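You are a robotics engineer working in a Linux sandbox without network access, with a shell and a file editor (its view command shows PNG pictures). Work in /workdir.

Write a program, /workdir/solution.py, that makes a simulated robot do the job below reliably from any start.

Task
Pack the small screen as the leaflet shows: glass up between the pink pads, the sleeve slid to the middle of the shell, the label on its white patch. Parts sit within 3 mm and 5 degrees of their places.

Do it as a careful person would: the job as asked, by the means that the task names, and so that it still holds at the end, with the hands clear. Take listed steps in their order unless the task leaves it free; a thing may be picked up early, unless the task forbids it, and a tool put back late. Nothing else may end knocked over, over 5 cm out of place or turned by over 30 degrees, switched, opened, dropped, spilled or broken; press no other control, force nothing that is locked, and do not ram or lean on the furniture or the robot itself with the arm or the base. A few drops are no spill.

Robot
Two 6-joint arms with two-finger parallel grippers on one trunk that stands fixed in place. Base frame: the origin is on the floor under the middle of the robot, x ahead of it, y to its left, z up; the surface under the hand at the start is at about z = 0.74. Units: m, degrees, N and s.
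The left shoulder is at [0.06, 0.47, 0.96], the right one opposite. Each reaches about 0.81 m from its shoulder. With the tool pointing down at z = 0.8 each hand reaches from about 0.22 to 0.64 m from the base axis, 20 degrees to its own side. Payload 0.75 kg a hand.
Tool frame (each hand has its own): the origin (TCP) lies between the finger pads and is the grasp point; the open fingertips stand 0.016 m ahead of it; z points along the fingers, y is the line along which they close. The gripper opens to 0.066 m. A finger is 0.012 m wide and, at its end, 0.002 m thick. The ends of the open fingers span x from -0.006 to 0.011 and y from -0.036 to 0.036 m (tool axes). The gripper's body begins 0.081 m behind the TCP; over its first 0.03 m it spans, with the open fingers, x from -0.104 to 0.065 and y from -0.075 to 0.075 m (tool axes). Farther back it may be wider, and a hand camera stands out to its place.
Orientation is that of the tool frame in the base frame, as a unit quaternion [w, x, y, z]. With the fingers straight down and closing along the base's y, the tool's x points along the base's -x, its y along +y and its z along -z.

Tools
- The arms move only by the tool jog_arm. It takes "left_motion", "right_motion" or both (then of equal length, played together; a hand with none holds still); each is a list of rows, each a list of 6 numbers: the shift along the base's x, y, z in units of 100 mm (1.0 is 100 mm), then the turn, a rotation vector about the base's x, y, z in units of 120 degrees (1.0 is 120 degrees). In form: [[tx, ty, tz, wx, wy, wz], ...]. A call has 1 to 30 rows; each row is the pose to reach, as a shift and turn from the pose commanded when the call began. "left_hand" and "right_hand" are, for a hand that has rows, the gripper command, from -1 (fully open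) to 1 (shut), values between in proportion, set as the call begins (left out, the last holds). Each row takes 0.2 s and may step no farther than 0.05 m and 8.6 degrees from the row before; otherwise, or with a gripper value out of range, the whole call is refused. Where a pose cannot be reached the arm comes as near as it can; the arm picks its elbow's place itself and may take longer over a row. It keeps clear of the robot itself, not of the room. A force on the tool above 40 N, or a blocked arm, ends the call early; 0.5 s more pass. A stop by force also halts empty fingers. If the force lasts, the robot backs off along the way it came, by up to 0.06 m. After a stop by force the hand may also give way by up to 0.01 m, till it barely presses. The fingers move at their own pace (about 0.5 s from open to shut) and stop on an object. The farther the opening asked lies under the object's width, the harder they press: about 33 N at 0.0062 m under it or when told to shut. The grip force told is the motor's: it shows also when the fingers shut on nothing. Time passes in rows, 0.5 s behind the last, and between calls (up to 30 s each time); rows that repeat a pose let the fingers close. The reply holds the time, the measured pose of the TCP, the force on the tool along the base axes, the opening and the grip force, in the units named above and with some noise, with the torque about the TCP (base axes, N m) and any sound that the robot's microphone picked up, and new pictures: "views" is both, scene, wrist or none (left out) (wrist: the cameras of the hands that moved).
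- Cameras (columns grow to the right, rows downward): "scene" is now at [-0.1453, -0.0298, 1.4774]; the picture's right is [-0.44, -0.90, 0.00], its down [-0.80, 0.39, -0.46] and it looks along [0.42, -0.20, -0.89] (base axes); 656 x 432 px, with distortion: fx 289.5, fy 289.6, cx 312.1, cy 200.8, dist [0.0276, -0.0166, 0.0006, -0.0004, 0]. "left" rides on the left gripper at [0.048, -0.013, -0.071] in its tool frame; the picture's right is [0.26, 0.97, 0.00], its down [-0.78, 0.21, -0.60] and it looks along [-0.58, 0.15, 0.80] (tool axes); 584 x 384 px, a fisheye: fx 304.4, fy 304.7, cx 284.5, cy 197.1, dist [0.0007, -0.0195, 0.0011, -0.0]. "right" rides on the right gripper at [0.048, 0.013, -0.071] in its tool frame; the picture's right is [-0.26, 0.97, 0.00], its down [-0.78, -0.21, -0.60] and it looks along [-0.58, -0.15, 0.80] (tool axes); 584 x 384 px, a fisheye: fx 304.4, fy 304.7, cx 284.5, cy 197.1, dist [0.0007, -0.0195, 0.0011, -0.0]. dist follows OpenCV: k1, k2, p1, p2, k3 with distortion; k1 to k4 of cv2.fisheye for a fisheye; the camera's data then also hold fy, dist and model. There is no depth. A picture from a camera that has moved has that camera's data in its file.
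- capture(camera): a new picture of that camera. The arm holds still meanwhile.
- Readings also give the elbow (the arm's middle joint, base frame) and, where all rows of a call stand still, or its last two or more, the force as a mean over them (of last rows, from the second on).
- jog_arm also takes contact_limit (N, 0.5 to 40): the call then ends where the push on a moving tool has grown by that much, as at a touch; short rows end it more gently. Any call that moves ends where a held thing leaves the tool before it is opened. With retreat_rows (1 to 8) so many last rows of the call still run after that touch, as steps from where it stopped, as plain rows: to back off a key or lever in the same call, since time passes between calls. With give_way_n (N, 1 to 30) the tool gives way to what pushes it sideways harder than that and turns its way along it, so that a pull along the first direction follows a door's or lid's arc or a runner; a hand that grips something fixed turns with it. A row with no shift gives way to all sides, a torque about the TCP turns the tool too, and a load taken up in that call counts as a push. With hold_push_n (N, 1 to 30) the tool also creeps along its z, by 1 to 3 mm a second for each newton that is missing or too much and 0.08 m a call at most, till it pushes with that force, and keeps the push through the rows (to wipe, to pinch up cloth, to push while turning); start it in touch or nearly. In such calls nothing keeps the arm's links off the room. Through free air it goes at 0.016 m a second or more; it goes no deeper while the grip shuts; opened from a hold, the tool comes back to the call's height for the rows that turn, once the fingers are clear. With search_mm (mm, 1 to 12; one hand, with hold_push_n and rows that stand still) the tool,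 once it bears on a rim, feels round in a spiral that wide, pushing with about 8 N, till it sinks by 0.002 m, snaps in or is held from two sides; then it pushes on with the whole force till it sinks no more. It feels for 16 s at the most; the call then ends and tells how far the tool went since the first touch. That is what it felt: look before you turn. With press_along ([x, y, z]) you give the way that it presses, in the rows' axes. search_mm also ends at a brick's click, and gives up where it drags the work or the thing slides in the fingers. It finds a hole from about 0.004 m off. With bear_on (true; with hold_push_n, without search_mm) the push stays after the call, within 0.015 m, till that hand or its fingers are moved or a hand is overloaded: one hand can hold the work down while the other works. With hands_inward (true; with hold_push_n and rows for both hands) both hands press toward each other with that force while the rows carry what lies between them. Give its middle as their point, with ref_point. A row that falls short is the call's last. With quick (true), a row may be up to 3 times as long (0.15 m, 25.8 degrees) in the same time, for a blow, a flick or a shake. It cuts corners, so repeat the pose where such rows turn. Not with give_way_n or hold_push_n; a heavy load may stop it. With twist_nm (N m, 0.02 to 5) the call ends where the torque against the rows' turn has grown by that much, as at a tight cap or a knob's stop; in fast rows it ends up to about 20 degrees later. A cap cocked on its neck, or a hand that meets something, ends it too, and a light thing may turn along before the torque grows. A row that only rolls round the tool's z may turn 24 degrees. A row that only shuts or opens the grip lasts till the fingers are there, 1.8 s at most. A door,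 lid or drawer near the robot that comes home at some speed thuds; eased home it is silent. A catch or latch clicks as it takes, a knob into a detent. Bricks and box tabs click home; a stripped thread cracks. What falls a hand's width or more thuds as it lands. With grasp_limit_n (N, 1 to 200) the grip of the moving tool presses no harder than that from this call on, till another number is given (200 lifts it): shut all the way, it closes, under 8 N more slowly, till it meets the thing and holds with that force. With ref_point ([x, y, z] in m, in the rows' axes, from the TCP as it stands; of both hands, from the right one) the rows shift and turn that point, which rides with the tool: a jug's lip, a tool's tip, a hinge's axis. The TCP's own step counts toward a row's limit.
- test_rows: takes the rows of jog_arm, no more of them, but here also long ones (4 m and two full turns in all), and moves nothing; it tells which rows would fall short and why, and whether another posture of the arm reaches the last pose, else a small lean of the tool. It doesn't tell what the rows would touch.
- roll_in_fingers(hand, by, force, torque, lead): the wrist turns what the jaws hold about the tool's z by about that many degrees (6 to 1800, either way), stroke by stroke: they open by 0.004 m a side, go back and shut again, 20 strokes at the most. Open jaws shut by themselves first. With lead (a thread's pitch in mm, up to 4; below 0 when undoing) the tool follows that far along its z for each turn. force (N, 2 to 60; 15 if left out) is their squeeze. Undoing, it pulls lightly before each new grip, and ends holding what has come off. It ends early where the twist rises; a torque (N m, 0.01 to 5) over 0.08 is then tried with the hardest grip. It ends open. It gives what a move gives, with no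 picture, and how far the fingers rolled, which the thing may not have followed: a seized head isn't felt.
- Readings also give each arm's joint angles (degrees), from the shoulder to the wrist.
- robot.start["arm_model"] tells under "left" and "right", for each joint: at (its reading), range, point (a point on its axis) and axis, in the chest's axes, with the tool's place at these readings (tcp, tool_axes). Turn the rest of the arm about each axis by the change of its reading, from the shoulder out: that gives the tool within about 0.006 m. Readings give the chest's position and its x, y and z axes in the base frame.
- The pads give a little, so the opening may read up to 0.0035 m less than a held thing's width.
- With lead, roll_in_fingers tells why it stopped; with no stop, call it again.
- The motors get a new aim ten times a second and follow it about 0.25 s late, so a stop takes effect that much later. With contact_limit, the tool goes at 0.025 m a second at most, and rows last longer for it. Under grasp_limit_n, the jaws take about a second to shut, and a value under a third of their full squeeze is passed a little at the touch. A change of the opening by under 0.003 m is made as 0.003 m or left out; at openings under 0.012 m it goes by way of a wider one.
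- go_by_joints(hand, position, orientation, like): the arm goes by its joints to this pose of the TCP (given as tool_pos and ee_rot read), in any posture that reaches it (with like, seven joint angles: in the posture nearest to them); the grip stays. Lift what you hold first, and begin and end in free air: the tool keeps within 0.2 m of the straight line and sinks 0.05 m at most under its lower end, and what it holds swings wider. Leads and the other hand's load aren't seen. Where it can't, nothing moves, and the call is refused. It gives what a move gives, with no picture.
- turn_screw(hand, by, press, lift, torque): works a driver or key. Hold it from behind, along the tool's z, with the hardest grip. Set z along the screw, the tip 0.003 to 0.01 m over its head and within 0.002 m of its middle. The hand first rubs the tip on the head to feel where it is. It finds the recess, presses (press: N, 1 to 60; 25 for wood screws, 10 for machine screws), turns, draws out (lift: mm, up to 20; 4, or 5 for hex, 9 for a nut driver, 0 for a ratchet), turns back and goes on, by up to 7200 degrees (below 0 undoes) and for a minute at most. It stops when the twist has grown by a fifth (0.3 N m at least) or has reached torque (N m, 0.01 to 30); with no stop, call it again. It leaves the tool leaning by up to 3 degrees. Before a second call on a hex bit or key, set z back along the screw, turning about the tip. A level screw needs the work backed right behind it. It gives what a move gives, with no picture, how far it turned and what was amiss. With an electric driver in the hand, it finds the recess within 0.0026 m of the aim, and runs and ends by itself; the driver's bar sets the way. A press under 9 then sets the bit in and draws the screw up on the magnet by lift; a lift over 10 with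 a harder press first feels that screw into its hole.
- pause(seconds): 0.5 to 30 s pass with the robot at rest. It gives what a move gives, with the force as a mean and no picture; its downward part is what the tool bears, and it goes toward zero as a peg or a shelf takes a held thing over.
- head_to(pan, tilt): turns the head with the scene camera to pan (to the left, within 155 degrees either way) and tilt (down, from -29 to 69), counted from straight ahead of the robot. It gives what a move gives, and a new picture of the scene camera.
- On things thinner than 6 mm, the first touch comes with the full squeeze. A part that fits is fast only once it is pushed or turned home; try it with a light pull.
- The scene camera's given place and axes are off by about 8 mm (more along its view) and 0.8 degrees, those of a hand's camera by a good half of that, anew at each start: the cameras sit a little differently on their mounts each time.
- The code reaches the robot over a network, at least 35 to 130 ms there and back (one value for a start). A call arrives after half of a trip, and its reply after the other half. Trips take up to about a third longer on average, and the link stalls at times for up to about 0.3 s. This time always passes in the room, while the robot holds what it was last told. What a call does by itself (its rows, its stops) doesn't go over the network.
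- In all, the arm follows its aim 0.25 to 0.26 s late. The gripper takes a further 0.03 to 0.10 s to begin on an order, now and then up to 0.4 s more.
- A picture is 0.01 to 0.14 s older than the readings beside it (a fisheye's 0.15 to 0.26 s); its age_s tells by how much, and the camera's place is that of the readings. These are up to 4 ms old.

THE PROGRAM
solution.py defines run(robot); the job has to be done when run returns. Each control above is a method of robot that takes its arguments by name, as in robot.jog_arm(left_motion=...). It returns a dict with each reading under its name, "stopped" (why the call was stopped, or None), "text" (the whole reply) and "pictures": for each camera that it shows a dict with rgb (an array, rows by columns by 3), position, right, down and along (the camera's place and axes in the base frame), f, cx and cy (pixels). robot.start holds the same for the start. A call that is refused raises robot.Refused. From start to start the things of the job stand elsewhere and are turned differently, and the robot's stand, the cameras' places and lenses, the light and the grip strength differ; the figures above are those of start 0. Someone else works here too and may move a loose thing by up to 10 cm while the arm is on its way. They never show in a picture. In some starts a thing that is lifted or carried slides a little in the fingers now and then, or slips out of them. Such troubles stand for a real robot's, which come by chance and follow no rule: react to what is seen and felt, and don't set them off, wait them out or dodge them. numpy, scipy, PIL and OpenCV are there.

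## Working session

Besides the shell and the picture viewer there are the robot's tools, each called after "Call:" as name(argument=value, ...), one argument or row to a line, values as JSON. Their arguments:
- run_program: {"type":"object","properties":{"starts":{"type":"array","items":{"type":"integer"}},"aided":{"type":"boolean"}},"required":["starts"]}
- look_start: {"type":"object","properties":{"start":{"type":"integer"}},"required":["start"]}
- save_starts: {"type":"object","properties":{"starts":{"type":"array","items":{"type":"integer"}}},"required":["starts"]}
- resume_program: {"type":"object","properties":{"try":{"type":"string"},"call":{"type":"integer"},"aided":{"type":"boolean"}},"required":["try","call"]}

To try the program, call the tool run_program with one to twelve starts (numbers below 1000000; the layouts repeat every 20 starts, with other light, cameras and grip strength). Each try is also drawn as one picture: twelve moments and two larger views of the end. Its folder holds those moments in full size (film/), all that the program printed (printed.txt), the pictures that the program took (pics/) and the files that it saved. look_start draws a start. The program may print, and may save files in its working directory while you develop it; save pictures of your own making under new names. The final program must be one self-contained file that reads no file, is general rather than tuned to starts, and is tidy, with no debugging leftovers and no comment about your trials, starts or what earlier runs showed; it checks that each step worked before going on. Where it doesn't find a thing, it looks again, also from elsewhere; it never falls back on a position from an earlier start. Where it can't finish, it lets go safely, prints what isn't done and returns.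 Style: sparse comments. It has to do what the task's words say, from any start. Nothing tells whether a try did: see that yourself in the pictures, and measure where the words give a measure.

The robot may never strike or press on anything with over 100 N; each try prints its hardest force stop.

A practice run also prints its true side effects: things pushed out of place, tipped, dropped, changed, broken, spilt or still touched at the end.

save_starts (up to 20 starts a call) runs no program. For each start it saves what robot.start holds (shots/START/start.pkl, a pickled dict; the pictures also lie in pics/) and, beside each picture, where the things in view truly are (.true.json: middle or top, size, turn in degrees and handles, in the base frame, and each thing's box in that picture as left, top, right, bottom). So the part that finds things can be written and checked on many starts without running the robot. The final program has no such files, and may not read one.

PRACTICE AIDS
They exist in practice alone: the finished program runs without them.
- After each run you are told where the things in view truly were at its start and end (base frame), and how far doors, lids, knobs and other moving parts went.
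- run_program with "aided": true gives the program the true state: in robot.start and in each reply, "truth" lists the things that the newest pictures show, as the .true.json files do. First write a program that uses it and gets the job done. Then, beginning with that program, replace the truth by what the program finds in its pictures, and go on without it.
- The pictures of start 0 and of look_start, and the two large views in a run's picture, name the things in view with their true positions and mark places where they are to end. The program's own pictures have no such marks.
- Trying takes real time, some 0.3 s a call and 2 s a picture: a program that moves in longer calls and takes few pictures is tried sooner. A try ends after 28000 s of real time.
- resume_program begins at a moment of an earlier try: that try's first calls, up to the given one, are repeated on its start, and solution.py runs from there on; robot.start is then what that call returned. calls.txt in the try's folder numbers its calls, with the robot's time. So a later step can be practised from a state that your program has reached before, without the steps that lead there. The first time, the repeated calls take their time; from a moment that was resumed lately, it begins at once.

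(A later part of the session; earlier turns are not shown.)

```bash
cd /workdir; cat src/p1_geometry.py src/p2_vision.py
```

```text
"""Packs the small screen: pad, screen and pad into the shell, the sleeve over it, the label on top.

Parts are located by fitting their outlines to the hand cameras' pictures. The same fits calibrate
the arms' joint offsets, and the fingers in view calibrate the cameras' mounts.
"""
import collections
import contextlib
import functools
import itertools

import cv2
import numpy as np
from scipy.optimize import linprog
from scipy.spatial import ConvexHull
from scipy.spatial.transform import Rotation

MM = 0.001
DEG = np.pi / 180
TABLE_Z = 0.74
inv = np.linalg.inv
norm = np.linalg.norm


class Trouble(Exception):
    """A step that cannot go on as planned."""


# ---------------------------------------------------------------- geometry

def shift(x=0.0, y=0.0, z=0.0):
    T = np.eye(4)
    T[:3, 3] = x, y, z
    return T


def turn(axis, degrees):
    c, s = np.cos(degrees * DEG), np.sin(degrees * DEG)
    i, j = {"x": (1, 2), "y": (2, 0), "z": (0, 1)}[axis]
    T = np.eye(4)
    T[i, i], T[i, j], T[j, i], T[j, j] = c, -s, s, c
    return T


HALF_TURN = turn("z", 180)


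def flat(x, y, yaw, z=TABLE_Z):
    return shift(x, y, z) @ turn("z", yaw)


def yaw_of(T):
    return np.arctan2(T[1, 0], T[0, 0]) / DEG


def tilt_of(T):
    return np.arccos(np.clip(T[2, 2], -1, 1)) / DEG


def wrap(angle, period=360):
    return (angle + period / 2) % period - period / 2


def from_twist(x):
    T = shift(*x[:3])
    T[:3, :3] = cv2.Rodrigues(np.array(x[3:], float))[0]
    return T


def to_twist(T):
    return np.r_[T[:3, 3], Rotation.from_matrix(T[:3, :3]).as_rotvec()]


def blend(A, B, f):
    return A @ from_twist(f * to_twist(inv(A) @ B))


def carry(T, points):
    return np.asarray(points) @ T[:3, :3].T + T[:3, 3]


def unit(v):
    return v / (norm(v, axis=-1, keepdims=True) + 1e-12)


def slopes(f, size, step=1e-6):
    """Value and Jacobian of f at zero."""
    value = f(np.zeros(size))
    return value, np.array([(f(step * d) - value) / step for d in np.eye(size)]).T


def box(x0, x1, y0, y1, z0, z1):
    return np.array(list(itertools.product((x0, x1), (y0, y1), (z0, z1))), float)


def rounded(half_x, half_y, radius, z0, z1):
    cut = radius * 0.6
    return np.vstack([box(-half_x, half_x, cut - half_y, half_y - cut, z0, z1),
                      box(cut - half_x, half_x - cut, -half_y, half_y, z0, z1)])


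class Body:
    """Convex pieces (corners in mm, each with a colour) and points along their edges."""

    def __init__(self, pieces, gap=3):
        self.planes, points, tangents = [], [], []
        self.colours = np.array([colour for _, colour in pieces] + [GROUND])
        self.corners = np.vstack([corners for corners, _ in pieces]) * MM
        for corners, _ in pieces:
            hull = ConvexHull(corners)
            planes = np.unique(hull.equations.round(6), axis=0)
            self.planes.append(planes * [1, 1, 1, MM])
            touch = np.abs(corners @ planes[:, :3].T + planes[:, 3]) < 0.01
            for i, j in itertools.combinations(hull.vertices, 2):
                edge = corners[j] - corners[i]
                if (touch[i] & touch[j]).sum() > 1 and norm(edge) > 4.5:
                    n = int(np.ceil(norm(edge) / gap))
                    points += [corners[i] + edge * (k + 0.5) / n for k in range(n)]
                    tangents += [unit(edge)] * n
        self.points, self.tangents = np.array(points) * MM, np.array(tangents)

    def cast(self, T, rays):
        """Depth and colour where the rays of a camera meet the body, which it sees at T."""
        eye, rays = inv(T)[:3, 3], rays @ T[:3, :3]
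        depths = []
        for planes in self.planes:
            rate = rays @ planes[:, :3].T + 1e-12
            t = -(planes[:, :3] @ eye + planes[:, 3]) / rate
            enter, leave = np.where(rate < 0, t, 0).max(1), np.where(rate > 0, t, FAR).min(1)
            depths.append(np.where(enter < leave, enter, FAR + 1))
        depths = np.array(depths + [np.full(len(rays), FAR)])
        return depths.min(0), self.colours[depths.argmin(0)]

    def distance(self, T, points):
        """A lower bound of the distance of the points from the body at T."""
        local = carry(inv(T), points)
        return np.min([(local @ p[:, :3].T + p[:, 3]).max(-1) for p in self.planes], axis=0)


# ---------------------------------------------------------------- the things, each with its origin under its middle

FAR = 9.0
GROUND, GREY, PINK, DARK, BLACK, NAVY, LINER, WHITE, FILLING = range(9)
FLOOR, PAD_H, SCREEN_H, SHELL_H, SLEEVE_H, RIB_H, BLOCK_H = np.array([2, 4, 3.6, 14, 17.2, 14, 45.2]) * MM
SHELL_HALF, SLEEVE_HALF, LABEL_HALF, LABEL_FREE = np.array([56.8, 48, 25, 36]) * MM


def shell_body(level):
    """The shell, filled up to a level."""
    pieces = [(box(-16.9, 16.9, -24.3, 24.3, 0, 1.7), GREY)]
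    if level > FLOOR:
        pieces.append((box(-49.9, 49.9, -25.3, 25.3, 1.6, level / MM), FILLING))
    nose = np.vstack([box(49.8, 52.6, -28.13, 28.13, 0, 14), box(56.85, 56.85, -25.7, 25.7, 4, 11.7)[:4]])
    for end in (1, -1):
        pieces += [(nose * [end, 1, 1], GREY), (box(16.9, 49.8, -25.2, 25.2, 0, 1.7) * [end, 1, 1], GREY)]
        pieces += [(box(16.9, 49.8, 25.2, 28.13, 0, 14) * [end, side, 1], GREY) for side in (1, -1)]
    return Body(pieces)


def pad_body(width):
    return Body([(box(-49, 49, -width / MM / 2, width / MM / 2, 2.2, 3), PINK)], gap=2)


def sleeve_body(width):
    scale = [1, width / MM / 59.7, 1]
    return Body([(box(-48, 48, -29.85, 29.85, 0, 17) * scale, DARK),
                 (box(-28.9, 28.9, -18.1, 18.1, 16, 17.02) * scale, WHITE)])


SHELL, SLEEVE = shell_body(FLOOR), sleeve_body(0.0597)
# The pads' and the screen's edges are rounded, so their outlines lie a little below their tops.
PAD = pad_body(0.049)
SCREEN = Body([(rounded(49, 24.4, 5, 2.3, 2.6), BLACK), (box(-37.25, 37.25, -24.42, 24.42, 2.28, 2.62), NAVY)], gap=2)
# No finger gets under a thin part.
BULKS = dict.fromkeys((PAD, SCREEN), Body([(box(-49, 49, -24.5, 24.5, -20, 3.6), DARK)]))
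SQUEEZED = {PAD: pad_body, SLEEVE: sleeve_body}
REST = Body([(box(-65.2, 65.2, -145, 145, 0, 3.5), DARK)]
            + [(box(x - 3.5, x + 3.5, -139.5, 139.5, 3.5, 14), DARK) for x in (-27, 27)], gap=5)
BLOCK_PIECES = [(np.vstack([rounded(34.7, 34.7, 2.8, 1.6, 43), box(-32, 32, -32, 32, 0, 45)]), DARK),
                (box(-33, 32.8, -30, 30, 44, 45.1), LINER)]
BLOCK = Body(BLOCK_PIECES + [(box(-52, -2, -13, 13, 45.05, 45.3), WHITE)])
# The label's origin is where it is pinched.
LABEL = Body([(box(-14, 36, -13, 13, -0.1, 0.1), GREY)], gap=1.5)
LEAFLET = Body([(np.vstack([box(0, 200, -215, 215, 0, 1), box(135, 160, -215, 215, 268, 269)]), WHITE)], gap=50)
TRUNK = Body([(box(-300, 165, -630, 630, 755, 835), DARK)]
             + [(box(-30, 135, y - 75, y + 75, 835, 915), DARK) for y in (-470, 470)], gap=500)

TIP = shift(3.5 * MM, 0, 15.7 * MM)
OPEN = 0.066


@functools.lru_cache(None)
def hand_body(opening):
    """The gripper about its fingertips, for an opening in mm."""
    tip = np.vstack([box(-2, 9, 0, 2, 16, 16)[::2], box(-24, 24, 0, 22, -42, -42)[::2]])
    pieces = [piece + [0, opening / 2, 0] for piece in (tip, box(-25, 30, 0, 26, -78, -36))]
    pieces += [piece * [1, -1, 1] for piece in pieces]
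    pieces += [box(-23, 23, -76, 76, -102, -76), box(-36, 28, -32, 32, -225, -100),
               box(-110, -36, -25, 25, -132, -93), box(22, 65, -27, 27, -90, -62)]
    return Body([(piece - TIP[:3, 3] / MM, DARK) for piece in pieces], gap=14)


@functools.lru_cache(None)
def finger_shade(opening):
    """What the fingers may hide from their own camera."""
    tip = np.vstack([box(-3, 10, -0.7, 3, 17, 17)[::2], box(-27, 28, 0, 30, -50, -50)[::2], [[20, 23, -30]]])
    pieces = [piece + [0, opening / 2, 0] for piece in (tip, box(-20, 30, 0, 42, -80, -32))]
    return Body([(piece * [1, side, 1], DARK) for piece in pieces for side in (1, -1)], gap=100)


# ---------------------------------------------------------------- pictures

# A view's fourth channel tells how green a pixel is, and is blind to the step from pink to grey.
LIGHT, MAGENTA, RED, BLUE, GREEN = np.array([[1 / 3, 1 / 3, 1 / 3, 0], [0.5, -1, 0.5, 0], [1, -1, 0, 0], [-1, 0, 1, 0],
                                             [0, 0, 0, 1]])
# For the colours inside and outside an edge: the channel that falls across it, and the least fall.
EDGES = {(GREY, GROUND): (-GREEN, 3.5), (PINK, GROUND): (RED, 12), (DARK, GROUND): (-LIGHT, 10),
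         (BLACK, GROUND): (-LIGHT, 5), (NAVY, GROUND): (-LIGHT, 5), (NAVY, BLACK): (BLUE, 3.5),
         (WHITE, DARK): (LIGHT, 25), (LINER, DARK): (LIGHT, 25), (WHITE, GROUND): (LIGHT, 15), (WHITE, LINER): (BLUE, 9)}


def ramp(x, low, high):
    return np.clip((x - low) / (high - low), 0, 1)


class View:
    """A picture, its lens, and its camera's pose in the base frame."""

    def __init__(self, picture):
        rgb = cv2.GaussianBlur(np.asarray(picture["rgb"], np.float32), (0, 0), 0.7)
        green = np.maximum(-(rgb @ MAGENTA[:3]), 0) * 150 / (rgb.mean(-1) + 40)
        self.image = np.dstack([rgb, green]).astype(np.float32)
        self.focal = np.array([picture["f"], picture.get("fy", picture["f"])])
        self.centre = np.array([picture["cx"], picture["cy"]])
        self.fisheye = picture.get("model") == "fisheye"
        self.angles = np.linspace(0, 1.5 if self.fisheye else 1.02, 1500)
        r = self.angles if self.fisheye else np.tan(self.angles)
        terms = list(picture.get("dist", []))[:4 if self.fisheye else 2]
        self.radii = r * (1 + sum(k * r ** (2 * i + 2) for i, k in enumerate(terms)))
        u, _, vt = np.linalg.svd(np.c_[picture["right"], picture["down"], picture["along"]])
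        self.pose = shift(*picture["position"])
        self.pose[:3, :3] = u @ vt
        self.blockers = []
        self._colours = None

    def pixels(self, points):
        off_axis = np.arctan2(norm(points[..., :2], axis=-1), points[..., 2])
        radius = np.interp(off_axis, self.angles, self.radii, right=FAR)
        return unit(points[..., :2]) * radius[..., None] * self.focal + self.centre

    def rays(self, pixels):
        plane = (pixels - self.centre) / self.focal
        off_axis = np.interp(norm(plane, axis=-1), self.radii, self.angles)[..., None]
        return np.concatenate([unit(plane) * np.sin(off_axis), np.cos(off_axis)], -1)

    def within(self, pixels, margin=4):
        height, width = self.image.shape[:2]
        inside = (pixels > margin).all(-1) & (pixels < [width - 1 - margin, height - 1 - margin]).all(-1)
        return inside & (norm(pixels - self.centre, axis=-1) < 285) if self.fisheye else inside

    def sample(self, pixels, image=None):
        u, v = np.moveaxis(pixels.astype(np.float32), -1, 0)
        return cv2.remap(self.image if image is None else image, u, v, cv2.INTER_LINEAR,
                         borderMode=cv2.BORDER_REPLICATE)

    def sees(self, points):
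        """Which points (camera frame) lie in the picture with no known body before them."""
        seen = self.within(self.pixels(points))
        for body, T in self.blockers:
            seen[seen] = body.cast(T, unit(points[seen]))[0] > norm(points[seen], axis=-1) - MM
        return seen

    def colour(self, name):
        """How well each pixel fits a colour, judged against the green of the table."""
        if self._colours is None:
            logs = np.log(self.image + 8)
            green, lit = -(logs @ MAGENTA), self.image[..., 1] > 45
            level = np.percentile(cv2.blur(green, (7, 7))[lit], 96) if lit.any() else 0.2
            table = lit & (cv2.blur(green, (7, 7)) > 0.65 * level)
            base = np.median(logs[table], 0) if table.any() else np.log([100, 125, 110, 30])
            logs = logs - base
            light, red = logs @ LIGHT, logs @ RED
            grey = logs @ MAGENTA / max(-(base @ MAGENTA), 0.1)
            yellow = -(logs @ BLUE)
            pink = ramp(red, 0.25, 0.42) * ramp(grey, 1.2, 1.7) * ramp(yellow, 0.9, 0.7) * ramp(light, -0.6, -0.4)
            table = ramp(grey, 0.6, 0.35) * ramp(light, -0.9, -0.6) * ramp(yellow, 0.3, 0.2)
            bright = ramp(light, 0.1, 0.3) * (1 - pink)
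            self._colours = {
                "pink": pink, "table": table, "bright": bright,
                "dark": ramp(light, 0.1, -0.1) * (1 - table) * (1 - pink),
                "black": ramp(light, -0.65, -1.0),
                "navy": ramp(-yellow, 0.08, 0.2) * ramp(light, -0.2, -0.5),
                "grey": ramp(grey, 0.4, 0.65) * ramp(light, -0.35, -0.1) * (1 - pink)}
            self._colours = {k: v.astype(np.float32) for k, v in self._colours.items()}
        return self._colours[name]

    def flatten(self, T, xs, ys):
        """The brightness of a plane at T (camera frame), between limits in mm, at two pixels a millimetre."""
        grid = np.stack(np.meshgrid(np.arange(*xs, 0.5), np.arange(*ys, 0.5), [0], indexing="ij"), -1)[:, :, 0] * MM
        light = (self.sample(self.pixels(carry(T, grid))) @ LIGHT).astype(np.float32)
        return cv2.GaussianBlur(light, (0, 0), 1.2) - cv2.GaussianBlur(light, (0, 0), 8)

    def share(self, name, points):
        """The share of the visible points (camera frame) that show a colour, and how many are visible."""
        points = points[self.sees(points)]
        if not len(points):
            return 0.0, 0
        return float(self.sample(self.pixels(points)[None], self.colour(name)).mean()), len(points)


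def find_edges(view, pixels, normals, channels, least, reach):
    """Where the channels fall most along the normals, within reach pixels, and whether they fall enough."""
    steps = np.arange(-reach - 2, reach + 2.01, 0.5)
    across = pixels[:, None] + steps[:, None] * normals[:, None]
    along = (normals[:, ::-1] * [-1, 1])[:, None]
    profile = sum(view.sample(across + k * along) for k in (-1, 0, 1)) / 3
    change = profile[:, :-6] - profile[:, 6:]
    fall = np.einsum("nsc,nc->ns", change, channels)
    peak = (fall[:, 1:-1] >= fall[:, 2:]) & (fall[:, 1:-1] > fall[:, :-2])
    k = (fall[:, 1:-1] * peak * np.exp(-0.5 * (steps[4:-4] / reach) ** 2)).argmax(1)
    rows = np.arange(len(k))
    found = peak[rows, k] & (fall[rows, k + 1] > least)
    # Hue is blurred in these pictures, so the exact place comes from the whole change of colour.
    steep = np.einsum("nsc,nc->ns", profile[:, :-2] - profile[:, 2:], change[rows, k + 1])
    k = k + 1 + steep[rows[:, None], k[:, None] + np.arange(1, 6)].argmax(1)
    before, at, after = steep[rows, k - 1], steep[rows, k], steep[rows, k + 1]
    offset = steps[k + 1] + np.clip(0.25 * (before - after) / np.minimum(before - 2 * at + after, -1e-6), -0.3, 0.3)
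    return pixels + np.where(found, offset, 0)[:, None] * normals, found


def outline(view, body, T):
    """The body's visible colour edges: points, pixels, outward normals, channels and least falls."""
    seen = carry(T, body.points)
    pixels, depth = view.pixels(seen), norm(seen, axis=1)
    normals = unit(view.pixels(carry(T, body.points + 0.1 * MM * body.tangents)) - pixels)[:, ::-1] * [-1, 1]
    keep = view.within(pixels) & (body.cast(T, unit(seen))[0] > depth - MM)
    points, pixels, normals, depth = body.points[keep], pixels[keep], normals[keep], depth[keep]
    far_a, a, b, far_b = (body.cast(T, view.rays(pixels + k * normals))[1] for k in (-1.5, -0.15, 0.15, 1.5))
    pairs = list(zip(np.maximum(a, b), np.minimum(a, b)))
    keep = (far_a == a) & (far_b == b) & np.array([pair in EDGES for pair in pairs], bool)
    for other, there in view.blockers:
        for k in (-3, 3):
            behind = other.cast(there, view.rays(pixels + k * normals))[0]
            keep &= behind > np.where(np.maximum(a, b) == GREY, FAR - 1, depth - MM)
    normals = np.where((a < b)[:, None], -normals, normals)
    rules = [EDGES[pair] for pair, kept in zip(pairs, keep) if kept]
    return (points[keep], pixels[keep], normals[keep],
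            np.array([r[0] for r in rules]).reshape(-1, 4), np.array([r[1] for r in rules]))


def slide_search(view, body, T, reach, swing):
    """The pose near T, slid and turned in its own plane, whose outline has most edges under it."""
    points, _, normals, channels, least = outline(view, body, T)
    if len(points) < 12:
        return T
    pixel = norm(T[:3, 3]) / view.focal[0]
    step = max(2.5 * pixel, reach / 16)
    grid = np.mgrid[-reach:reach + step / 2:step, -reach:reach + step / 2:step, 0:1].reshape(3, -1).T
    side = normals * max(2.5, step / pixel)
    best, best_score = T, -np.inf
    for yaw in np.arange(-swing, swing + 1, 3):
        pixels = view.pixels(carry(T, carry(turn("z", yaw), points) + grid[:, None]))
        fall = ((view.sample(pixels - side) - view.sample(pixels + side)) * channels).sum(-1) / least
        score = (np.clip(fall, -0.5, 2) * view.within(pixels)).sum(1)
        if score.max() > best_score:
            best, best_score = T @ shift(*grid[score.argmax()]) @ turn("z", yaw), score.max()
    return best


class Fit:
    """A body's pose in a camera's frame, fitted to the edges near a guess with the given covariance."""

    def __init__(self, view, body, guess, spread, reaches=(7, 5, 3, 2, 2)):
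        self.T, self.good, self.quality, self.count = guess, False, 0.0, 0
        prior = inv(spread)
        for reach in reaches:
            points, pixels, normals, channels, least = outline(view, body, self.T)
            if len(points) < 12:
                self.quality = 0.0
                return
            edges, found = find_edges(view, pixels, normals, channels, least, reach)
            for _ in range(3):
                miss, J = slopes(lambda x: ((view.pixels(carry(self.T @ from_twist(x), points)) - edges)
                                            * normals).sum(1), 6)
                weight = found / ((0.25 * reach) ** 2 + miss ** 2)
                self.information = J.T @ (J * weight[:, None])
                pull = J.T @ (weight * miss)
                off = to_twist(inv(guess) @ self.T)
                self.T = self.T @ from_twist(-np.linalg.solve(self.information + prior, pull + prior @ off))
            close = np.maximum(1, 0.45 * MM * view.focal[0] / norm(carry(self.T, points), axis=1))
            self.pixels, self.hits = pixels, found & (np.abs(miss) < close)
            self.quality, self.count = self.hits.mean(), len(points)
        self.good = self.count > 16 and self.quality > (0.65 if self.count > 30 else 0.85)
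        # The step that the edges alone would still ask for, free of the prior's pull.
        self.rest = -np.linalg.solve(self.information + 0.01 * prior, pull)


def spread_of(x, y, z, tilt, yaw):
    return np.diag(np.array([x * MM, y * MM, z * MM, tilt * DEG, tilt * DEG, yaw * DEG]) ** 2)


# A look is a height and zones: colours, weight, outer and inner rectangle (x0, x1, y0, y1 in mm).
def centred(half_x, half_y):
    return -half_x, half_x, -half_y, half_y


LOOKS = {
    "pad": (0.012, [(("pink",), 1, centred(46, 22), None), (("pink",), -0.8, centred(62, 38), centred(53, 29))]),
    "screen": (0.012, [(("black", "navy"), 1, centred(46, 22), None),
                       (("black", "navy"), -0.8, centred(60, 36), centred(53, 29)),
                       (("pink", "table"), -0.6, centred(46, 22), None)]),
    "shell": (0.008, [(("grey",), 1, centred(52, 23), None), (("table",), 0.7, centred(75, 47), centred(65, 37))]),
    "loaded": (0.010, [(("grey", "pink", "black", "navy"), 0.6, centred(52, 23), None),
                       (("grey",), 0.5, centred(56, 28), centred(50, 25)),
                       (("table",), 0.7, centred(75, 47), centred(65, 37))]),
    "sleeve": (SLEEVE_H, [(("bright",), 0.8, centred(26, 15), None), (("dark",), 1, centred(46, 28), centred(33, 21)),
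                          (("table",), 0.4, centred(72, 54), centred(62, 44))]),
    "block": (BLOCK_H, [(("bright",), 1, centred(29, 29), None), (("bright",), 0.3, (-50, -36, -10, 10), None),
                        (("bright",), -0.8, centred(48, 48), centred(37, 37)),
                        (("dark",), 0.15, centred(48, 48), centred(35, 35))]),
    "rest": (0.008, [(("dark", "pink"), 1, centred(60, 140), None),
                     (("table",), 0.6, centred(90, 170), centred(74, 154))]),
    "leaflet": (0.0, [(("grey",), 1, (8, 90, -200, 200), None), (("table",), 1, (-40, -10, -200, 200), None),
                      (("table",), 0.5, (0, 40, -290, 290), (-10, 50, -240, 240))]),
}


def candidates(view, look, area, count=1, yaws=range(0, 180, 6), cell=2.5 * MM):
    """The best places for a look in the picture, seen from above: (score, x, y, yaw)."""
    height, zones = LOOKS[look]
    half = int(max(np.hypot(*np.abs(z[2]).reshape(2, 2).max(1)) for z in zones) * MM / cell) + 1
    xs = np.arange(area[0] - half * cell, area[1] + half * cell, cell)
    ys = np.arange(area[2] - half * cell, area[3] + half * cell, cell)
    ground = np.stack(np.meshgrid(xs, ys, [TABLE_Z + height], indexing="ij"), -1)[:, :, 0]
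    seen = carry(inv(view.pose), ground)
    pixels, known = view.pixels(seen), view.sees(seen) & (norm(seen, axis=-1) < (0.45 if view.fisheye else 2))
    maps = [(2 * view.sample(pixels, np.max([view.colour(c) for c in z[0]], 0)) - 1) * known for z in zones]
    kernel = np.stack(np.mgrid[-half:half + 1, -half:half + 1], -1) * cell / MM
    scores = []
    for yaw in yaws:
        x, y = np.moveaxis(kernel @ turn("z", yaw)[:2, :2], -1, 0)
        total = 0
        for (_, weight, *rectangles), image in zip(zones, maps):
            outer, inner = (np.zeros(x.shape, bool) if r is None else (x > r[0]) & (x < r[1]) & (y > r[2]) & (y < r[3])
                            for r in rectangles)
            mask = (outer & ~inner).astype(np.float32)
            total = total + cv2.matchTemplate(image.astype(np.float32), mask, cv2.TM_CCORR) * weight / mask.sum()
        scores.append(total / sum(abs(z[1]) for z in zones))
    best, best_yaw = np.max(scores, 0), np.argmax(scores, 0)
    xs, ys, found = xs[half:-half], ys[half:-half], []
    for _ in range(count):
        i, j = np.unravel_index(best.argmax(), best.shape)
        found.append((float(best[i, j]), xs[i], ys[j], yaws[best_yaw[i, j]]))
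        best[np.hypot(xs[:, None] - xs[i], ys - ys[j]) < 0.04] = -1
    return found


# Straight outline edges of a finger (mm, y from its gripping face): tip, far side, back.
FINGER_EDGES = (((6.2, 0, 16.03), (0.6, 0, 15.61), 6, 1), ((-2.83, 0.41, 11.38), (-21.85, 5.72, -40.96), 25, 1),
                ((9.12, 3.15, 12.97), (16.37, 19.0, -23.24), 25, -1))


def fit_mount(shots, nominal):
    """The camera's pose in the tool frame, from its views of the fingers: [(view, opening)]."""
    points = np.vstack([np.linspace(a, b, n) for a, b, n, _ in FINGER_EDGES]) * MM
    tangents = np.vstack([[unit(np.subtract(b, a))] * n for a, b, n, _ in FINGER_EDGES]) * 0.1 * MM
    outward = np.concatenate([[side * sign] * n for side in (1, -1) for _, _, n, sign in FINGER_EDGES])

    def edges_of(view, width, mount, offset=0):
        one = points + offset + [0, width / 2, 0]
        return view.pixels(carry(inv(mount), np.vstack([one, one * [1, -1, 1]])))

    def normals_of(view, width, mount):
        ahead = edges_of(view, width, mount, tangents) - edges_of(view, width, mount)
        return unit(ahead)[:, ::-1] * [-1, 1] * outward[:, None]

    def contrast(mount):
        view, width = shots[0]
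        pixels = edges_of(view, width, mount)[None]
        return np.minimum((view.sample(pixels + side) - view.sample(pixels - side)) @ LIGHT, 30).sum()

    side = 4 * normals_of(*shots[0], nominal)
    grid = np.mgrid[-10:11:2, -10:11:2, -18:19:3].reshape(3, -1).T * MM
    mount = max((nominal @ shift(*d) for d in grid), key=contrast)
    prior = inv(spread_of(3, 3, 6.5, 0.3, 0.3))
    for reach in (10, 6, 4, 2, 2):
        marks = []
        for view, width in shots:
            pixels, normals = edges_of(view, width, mount), normals_of(view, width, mount)
            edges, found = find_edges(view, pixels, normals, np.tile(-LIGHT, (len(pixels), 1)), 16, reach)
            marks.append((edges, normals, found & view.within(pixels)))
        found = np.concatenate([m[2] for m in marks])
        for _ in range(3):
            miss, J = slopes(lambda x: np.concatenate([((edges_of(*shot, mount @ from_twist(x)) - m[0]) * m[1]).sum(1)
                                                       for shot, m in zip(shots, marks)]), 6)
            weight = found / ((0.2 * reach) ** 2 + miss ** 2)
            pull = J.T @ (weight * miss) + prior @ to_twist(inv(nominal) @ mount)
            mount = mount @ from_twist(-np.linalg.solve(J.T @ (J * weight[:, None]) + prior, pull))
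    return mount, (found & (np.abs(miss) < 0.7)).mean()
```

```bash
cd /workdir; cat src/p3_arm.py src/p5_task.py
```

```text
# ---------------------------------------------------------------- arms

LINKS = [shift(), shift(0.0595, 0, 0.3), shift(z=0.2), shift(z=0.1), shift(z=0.1047), shift(z=0.095)]
LOWEST, HIGHEST = np.array([[-150, -100, 30, -130, 12, -170], [150, 67, 170, 130, 122, 170]])
SIGNS = {"left": np.array([-1, 1, 1, -1, 1, -1]), "right": np.ones(6)}
DOWN = turn("y", 180)
# An arm's errors: joint offsets, height, the tool's seat, and a rest that changes with posture.
ERRORS = np.r_[2, 0.8, 0.8, 2.5, 2, 2, 1.5 * MM, [MM] * 3, [0.3 * DEG] * 3, [0.6 * MM] * 3, [0.15 * DEG] * 3]
POSTURAL = slice(13, 19)


def chain(base, q):
    frames = [base]
    for axis, angle, link in zip("zyyzyz", q, LINKS):
        frames.append(frames[-1] @ turn(axis, angle) @ link)
    return frames


def solve(base, T):
    """The joint angles for a tool pose, elbow up; None beyond reach."""
    upper, kink, fore = np.hypot(0.0595, 0.3), np.arctan2(0.0595, 0.3), 0.3
    x, y, z = carry(inv(base) @ T, [0, 0, -0.1997])
    cosine = (x * x + y * y + z * z - upper ** 2 - fore ** 2) / (2 * upper * fore)
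    if abs(cosine) > 1:
        return None
    bend = np.arccos(cosine)
    lean = np.arctan2(np.hypot(x, y), z) - np.arctan2(fore * np.sin(bend), upper + fore * cosine)
    q = np.array([np.arctan2(y, x), lean - kink, bend + kink]) / DEG
    R = (turn("z", q[0]) @ turn("y", q[1] + q[2])).T[:3, :3] @ T[:3, :3]
    return np.r_[q, np.array([np.arctan2(R[1, 2], R[0, 2]), np.arccos(R[2, 2]), np.arctan2(R[2, 1], -R[2, 0])]) / DEG]


def sag_and_friction(q):
    """By how many degrees a joint's command has to lead it: always, and in the sense of its motion."""
    frames = chain(np.eye(4), q)
    levers = np.array([np.cross((frames[5] - F)[:3, 3], F[:3, axis])[2] for F, axis in zip(frames, (2, 1, 1, 2, 1, 2))])
    return (0, 0.28, 0.28, 0, 0, 0) - 3.05 * levers, (0.28, 0.19, 0.17, 0.11, 0.2, 0.22) + np.abs(levers)


def gap_between(A, B):
    """Distance and angle (degrees) between two poses."""
    twist = to_twist(inv(A) @ B)
    return norm(twist[:3]), norm(twist[3:]) / DEG


def is_near(A, B, distance, angle):
    return bool(np.less(gap_between(A, B), (distance, angle)).all())


class Arm:
    """One arm. Its poses are those of the point between the fingertips, where it truly is."""

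    def __init__(self, robot, side):
        self.robot, self.side = robot, side
        self.base = shift(*np.add(robot.start["chest position"], robot.start["arm_model"][side]["point"][1]))
        self.errors = np.zeros(len(ERRORS))
        self.read(robot.start)
        self.mount = self.given_mount = inv(self.reading) @ View(robot.start["pictures"][side]).pose
        self.held, self.grip, self.last_look = None, np.eye(4), self.pose
        self.trunk_gap = 11 * MM
        self.anchor()

    def anchor(self):
        """Rows count from the commanded pose, which only an absolute move makes known."""
        self.command = chain(self.base, self.q + sag_and_friction(self.q)[0])[-1]
        orientation = np.roll(Rotation.from_matrix(self.command[:3, :3]).as_quat(), 1)
        try:
            self.read(self.robot.go_by_joints(hand=self.side, position=self.command[:3, 3].tolist(),
                                              orientation=orientation.tolist()))
        except self.robot.Refused:
            self.command = self.reading

    def read(self, reply):
        side, self.reply = self.side, reply
        q = np.delete(reply[side + "_joint angles"], 2) * SIGNS[side]
        self.reading = chain(self.base, q)[-1]
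        self.reading[:3, 3] = reply[side + "_tool_pos"]
        self.q = solve(self.base, self.reading)
        self.width, self.squeeze = reply[side + "_width"], reply[side + "_grip_force"]

    def seat(self, errors):
        return from_twist(errors[7:13]) @ from_twist(errors[POSTURAL]) @ TIP

    def pose_at(self, q, errors=None):
        errors = self.errors if errors is None else errors
        return chain(shift(z=errors[6]) @ self.base, q + errors[:6])[-1] @ self.seat(errors)

    @property
    def pose(self):
        return self.pose_at(self.q)

    @property
    def camera(self):
        return inv(TIP) @ self.mount

    def angles_for(self, T):
        q = solve(shift(z=self.errors[6]) @ self.base, T @ inv(self.seat(self.errors)))
        return None if q is None else q - self.errors[:6]

    def ease(self, T):
        """The degrees that the joints have to spare at a pose."""
        q = self.angles_for(T)
        return -np.inf if q is None else np.minimum(q - LOWEST, HIGHEST - q).min()

    def picture(self):
        self.read(self.robot.pause(seconds=0.5))
        view = View(self.robot.capture(camera=self.side)["pictures"][self.side])
        view.pose = self.pose @ self.camera
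        return view

    def play(self, commands, **options):
        """Sends joint commands as rows of tool poses."""
        poses = [chain(self.base, q)[-1] for q in commands]
        rows = [[*(T - self.command)[:3, 3] * 10, *to_twist(T @ inv(self.command))[3:] / DEG / 120] for T in poses]
        reply = self.robot.jog_arm(**{self.side + "_motion": np.round(rows, 6).tolist()}, **options)
        self.read(reply)
        self.command = poses[-1]
        if reply["stopped"] or "out of reach" in reply["text"]:
            self.trunk_gap += 4 * MM * ("body" in reply["text"])
            self.anchor()
            raise Trouble(f"the {self.side} arm was stopped: {reply['stopped'] or 'out of reach'}")

    def follow(self, path, **options):
        """Runs through joint angles. A joint that need not move keeps its command."""
        commands, before = [solve(self.base, self.command)], self.q
        for q in path:
            sag, friction = sag_and_friction(q)
            moved = np.abs(q - before) > 0.06
            command = np.where(moved, q + sag + 0.9 * friction * np.sign(q - before), commands[-1])
            distance, angle = gap_between(chain(self.base, commands[-1])[-1], chain(self.base, command)[-1])
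            commands += list(np.linspace(commands[-1], command, 2 + int(max(distance / 0.045, angle / 7.5)))[1:])
            before = np.where(moved, q, before)
        for i in range(1, len(commands), 20):
            self.play(commands[i:i + 20], **options)

    def trace(self, poses):
        path = [self.angles_for(T) for T in poses]
        if any(q is None for q in path):
            raise Trouble(f"the {self.side} arm cannot reach")
        self.follow(path + path[-1:])

    def line(self, start, goal, pace):
        """Joint angles along a straight line of the fingertips, or None."""
        a, b = self.angles_for(start), self.angles_for(goal)
        if a is None or b is None:
            return None
        swing = max(np.abs(b - a).max(), gap_between(start, goal)[1])
        count = int(np.ceil(1.5 * max(gap_between(start, goal)[0] / pace, swing / min(6.5, pace * 400), 0.1)))
        path = []
        for s in np.linspace(0, 1, count + 1)[1:]:
            s = s * s * (3 - 2 * s)
            T = self.pose_at(a + s * (b - a))
            T[:3, 3] = (start + s * (goal - start))[:3, 3]
            path.append(self.angles_for(T))
        return None if any(q is None for q in path) else path

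    def go(self, goal, pace=0.02):
        path = self.line(self.pose, goal, pace)
        if path is None:
            raise Trouble(f"the {self.side} arm cannot reach")
        self.follow(path + path[-1:] * 2)

    def relaxed(self):
        """The command that leaves no joint straining against its friction. The wrist has a little play."""
        free, play = self.q + sag_and_friction(self.q)[0], np.repeat((0, 0.25), 3)
        return np.clip(solve(self.base, self.command), free - play, free + play)

    def levers(self, point=(0, 0, 0)):
        """How a point of the hand moves for each degree of the three big joints."""
        return slopes(lambda d: carry(self.pose_at(self.q + np.r_[d, 0, 0, 0]), point), 3)[1]

    def nudge(self, miss):
        """Moves joints by a little. The wrist goes in jerks, so it rests unless it is asked to move."""
        command, (sag, friction) = solve(self.base, self.command), sag_and_friction(self.q)
        slack = np.maximum(0.75 * friction - np.sign(miss) * (command - self.q - sag), 0)
        command = command + 0.75 * miss + np.sign(miss) * slack
        command[3:] = np.where(miss == 0, self.relaxed(), command)[3:]
        self.play([command] * 2)

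    def shove(self, way):
        """Adds a small shift to the command, which the hand follows once friction gives."""
        self.play([solve(self.base, self.command) + np.r_[np.linalg.solve(self.levers(), way), 0, 0, 0]] * 2)

    def settle(self, goal, within, point=(0, 0, 0), axes=np.eye(3), angles=(0.9, 0.9, 0.25)):
        """Creeps in free air until a point of the hand is in place, within limits (mm) along the axes."""
        limits = np.multiply(within, MM)
        for attempt in range(25):
            wrist = np.r_[(self.angles_for(goal) - self.q)[3:5], to_twist(inv(self.pose) @ goal)[5] / DEG]
            wrist[np.abs(wrist) < np.multiply(angles, 1 if attempt < 8 else 3)] = 0
            off = inv(axes) @ (carry(goal, point) - carry(self.pose, point))
            if wrist.any():
                self.nudge(np.r_[0, 0, 0, wrist])
            elif (np.abs(off) > limits).any():
                miss = np.linalg.solve(self.levers(point), axes @ np.where(np.abs(off) > limits / 2, off, 0))
                self.nudge(np.r_[np.where(np.abs(miss) > 0.025, miss, 0), 0, 0, 0])
            else:
                return

    def sink(self, depth):
        """Commands the fingertips lower by the shoulder alone, which keeps them on a smooth arc."""
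        shoulder, (sag, friction), count = np.arange(6) == 1, sag_and_friction(self.q), int(depth / (1.5 * MM)) + 1
        start = np.where(shoulder, np.maximum(solve(self.base, self.command), self.q + sag + 0.7 * friction),
                         self.relaxed())
        step = shoulder * -depth / self.levers()[2, 1]
        self.play([start + step * min(1, (i + 1) / count) for i in range(min(count + 1, 30))])

    def sink_to(self, height):
        for _ in range(4):
            depth = self.pose[2, 3] - height
            if depth < 0.6 * MM:
                return
            self.sink(max(0.7 * depth, depth - 1.5 * MM))

    def press(self, height, beyond):
        """Comes down on a surface. The soft joints make about a newton of each millimetre beyond it."""
        self.sink_to(height + 3.5 * MM)
        self.sink(max(self.pose[2, 3] - height, 0) + beyond)

    def open_to(self, width, force=200, lower=0.0):
        """Moving fingers shake the joints loose, so these are relieved meanwhile, or asked to sink a little."""
        if min(width, self.width) > OPEN - MM:
            return
        command = self.relaxed() - (np.arange(6) == 1) * lower / self.levers()[2, 1]
        self.play([command] * (3 if force > 20 else 1), grasp_limit_n=force, **{self.side + "_hand": 1 - 2 * width / OPEN})
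        if force <= 20:
            self.read(self.robot.pause(seconds=2))


# ---------------------------------------------------------------- handling

# For gripping a thing by its long sides: its width in the grip, the opening to ask for, the most force,
# the fingertips' heights and their places along it (mm).
Grip = collections.namedtuple("Grip", "width opening force heights places")
GRIPS = {PAD: Grip(0.046, 0.046, 5, (-2.5, -1, 0.4, 1.8), (3, 20, -14)),
         SCREEN: Grip(0.049, 0, 10, (-2.5, -1, 0.4, 1.8), (3, 20, -14)),
         SHELL: Grip(0.056, 0, 10, (4, 6), (26, -26)), SLEEVE: Grip(0.059, 0, 6, (4,), (10, -20))}


def side_grasp(along, height, lean, flip=0):
    """A pose of the fingertips on a thing; along counts toward the camera, as does a positive lean."""
    return turn("z", flip) @ shift(-along * MM, 0, height + 4 * MM * abs(np.sin(lean * DEG))) @ turn("y", -lean) @ DOWN


def side_grasps(thing, places=None):
    grip = GRIPS[thing.kind]
    return [side_grasp(along, height * MM, lean, flip) for along in places or grip.places
            for lean in (0, 10, -10, 20, -20, 30, -30) for height in grip.heights for flip in (0, 180)]


def holds(arm, thing):
    return arm.width > GRIPS[thing.kind].width - 5 * MM and arm.squeeze > 0.4


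class Handler(World):
    """Picking things up and setting them down."""

    def suits(self, arm, T, width, but, margin):
        """Whether a hand has reach and room at a pose, and reach above it."""
        return (min(arm.ease(T), arm.ease(shift(z=0.03) @ T)) > margin
                and self.room(arm, T, width, but, self.scenery(*but)) > 0)

    def can_grip(self, arm, thing, grasp, opening, margin):
        """Whether the fingers have room both open and closed on a thing."""
        return all(self.suits(arm, thing.pose @ grasp, width, (thing,), margin)
                   for width in (opening, GRIPS[thing.kind].width + 2 * MM))

    def plan_move(self, thing, goal, but=(), arms=None, margin=1):
        """An arm, a grasp and a goal (the one given or its half turn) that suit both ends of a move."""
        for arm, grasp in itertools.product(arms or sorted(self.arms, key=lambda a: a is not self.nearest_arm(thing.pose)),
                                            side_grasps(thing)):
            if self.can_grip(arm, thing, grasp, OPEN, margin):
                for there in (goal, goal @ HALF_TURN):
                    if self.suits(arm, there @ grasp, OPEN, (thing, *but), margin):
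                        return arm, grasp, there
        return None

    def confirm(self, arm, thing, *also):
        """Measures a thing again, which has to be about where it was."""
        before = thing.pose
        if not self.look(arm, thing, *also) or not is_near(before, thing.pose, 0.015, 12):
            raise Trouble(f"the {thing.name} is not where it was")

    @staticmethod
    def poise(arm, goal, within, height):
        """Comes to rest so high above a pose, on the shoulder's arc through it."""
        way = arm.levers()[:, 1]
        above = shift(*way * height / way[2]) @ goal
        arm.go(above, 0.006)
        arm.settle(above, (within, within, 2), axes=np.c_[np.eye(3)[:, :2], unit(way)])

    def descend(self, arm, goal, within, height=3 * MM):
        self.poise(arm, goal, within, height)
        arm.sink_to(goal[2, 3])

    def clasp(self, arm, thing, grasp, landmark, opening=OPEN):
        self.park(self.other(arm))
        arm.open_to(OPEN)
        for height in (0.05, 0.025):
            self.travel(arm, shift(z=height) @ thing.pose @ grasp)
            self.confirm(arm, landmark)
        arm.open_to(opening)
        self.descend(arm, thing.pose @ grasp, 1.5 if opening == OPEN else 0.8)
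        # The fingers would ride over a thin part's edge, unless they bear on what it lies on.
        grip, shallow = GRIPS[thing.kind], thing.thin and self.room(arm, shift(z=-3 * MM) @ arm.pose, but=(thing,)) < 0
        if shallow:
            arm.sink(2 * MM)
        arm.open_to(grip.opening, grip.force, 2.5 * MM * shallow)
        if abs(arm.width - grip.width) > 5 * MM:
            raise Trouble(f"the {thing.name} is not between the fingers")

    def take(self, arm, thing, grasp):
        self.clasp(arm, thing, grasp, thing)
        seat = inv(thing.pose) @ arm.pose
        seat[1, 3] = 0
        arm.held, arm.grip, thing.home = thing, inv(seat), thing.pose
        if thing.kind in SQUEEZED:
            thing.body = SQUEEZED[thing.kind](arm.width)
        arm.go(shift(z=0.012) @ arm.pose, 0.008)
        self.check_load(arm)

    def check_load(self, arm):
        """Measures the load, and gives it up if it is no longer between the fingers."""
        thing, before = arm.held, arm.grip
        seen = self.track_load(self.picture(arm), arm)
        if not (gap_between(before, arm.grip)[0] < 6 * MM and (seen or holds(arm, thing))):
            raise Trouble(f"the {thing.name} has slipped")

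    def release(self, arm, width):
        self.let_go(arm)
        arm.open_to(width)
        arm.go(shift(z=0.03) @ arm.pose, 0.008)

    def set_down(self, arm, goal):
        thing = arm.held
        self.travel(arm, shift(z=0.012) @ goal @ inv(arm.grip), 0.025)
        self.look(arm, thing)
        self.descend(arm, shift(z=0.3 * MM) @ goal @ inv(arm.grip), 1, 5 * MM)
        self.release(arm, OPEN)

    def move(self, thing, goal):
        """Carries a thing to a place on the table."""
        plan = self.plan_move(thing, goal)
        if plan is None:
            raise Trouble(f"no hand can move the {thing.name}")
        arm, grasp, goal = plan
        self.take(arm, thing, grasp)
        self.set_down(arm, goal)
        self.confirm(arm, thing)

    def clear_hands(self):
        """Puts back what the hands still hold, and lifts them clear."""
        for arm in self.arms:
            if arm.held and arm.held.kind in GRIPS and holds(arm, arm.held):
                self.set_down(arm, arm.held.home)
            elif arm.held and arm.held.kind in GRIPS:
                self.let_go(arm, 50)
            if not arm.held and arm.width > 0.04:
                arm.open_to(OPEN)
            if not arm.held and arm.pose[2, 3] < TABLE_Z + 0.03:
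                arm.go(shift(z=0.03) @ arm.pose, 0.008)
        for arm in self.arms:
            if not arm.held:
                arm.open_to(OPEN)
```

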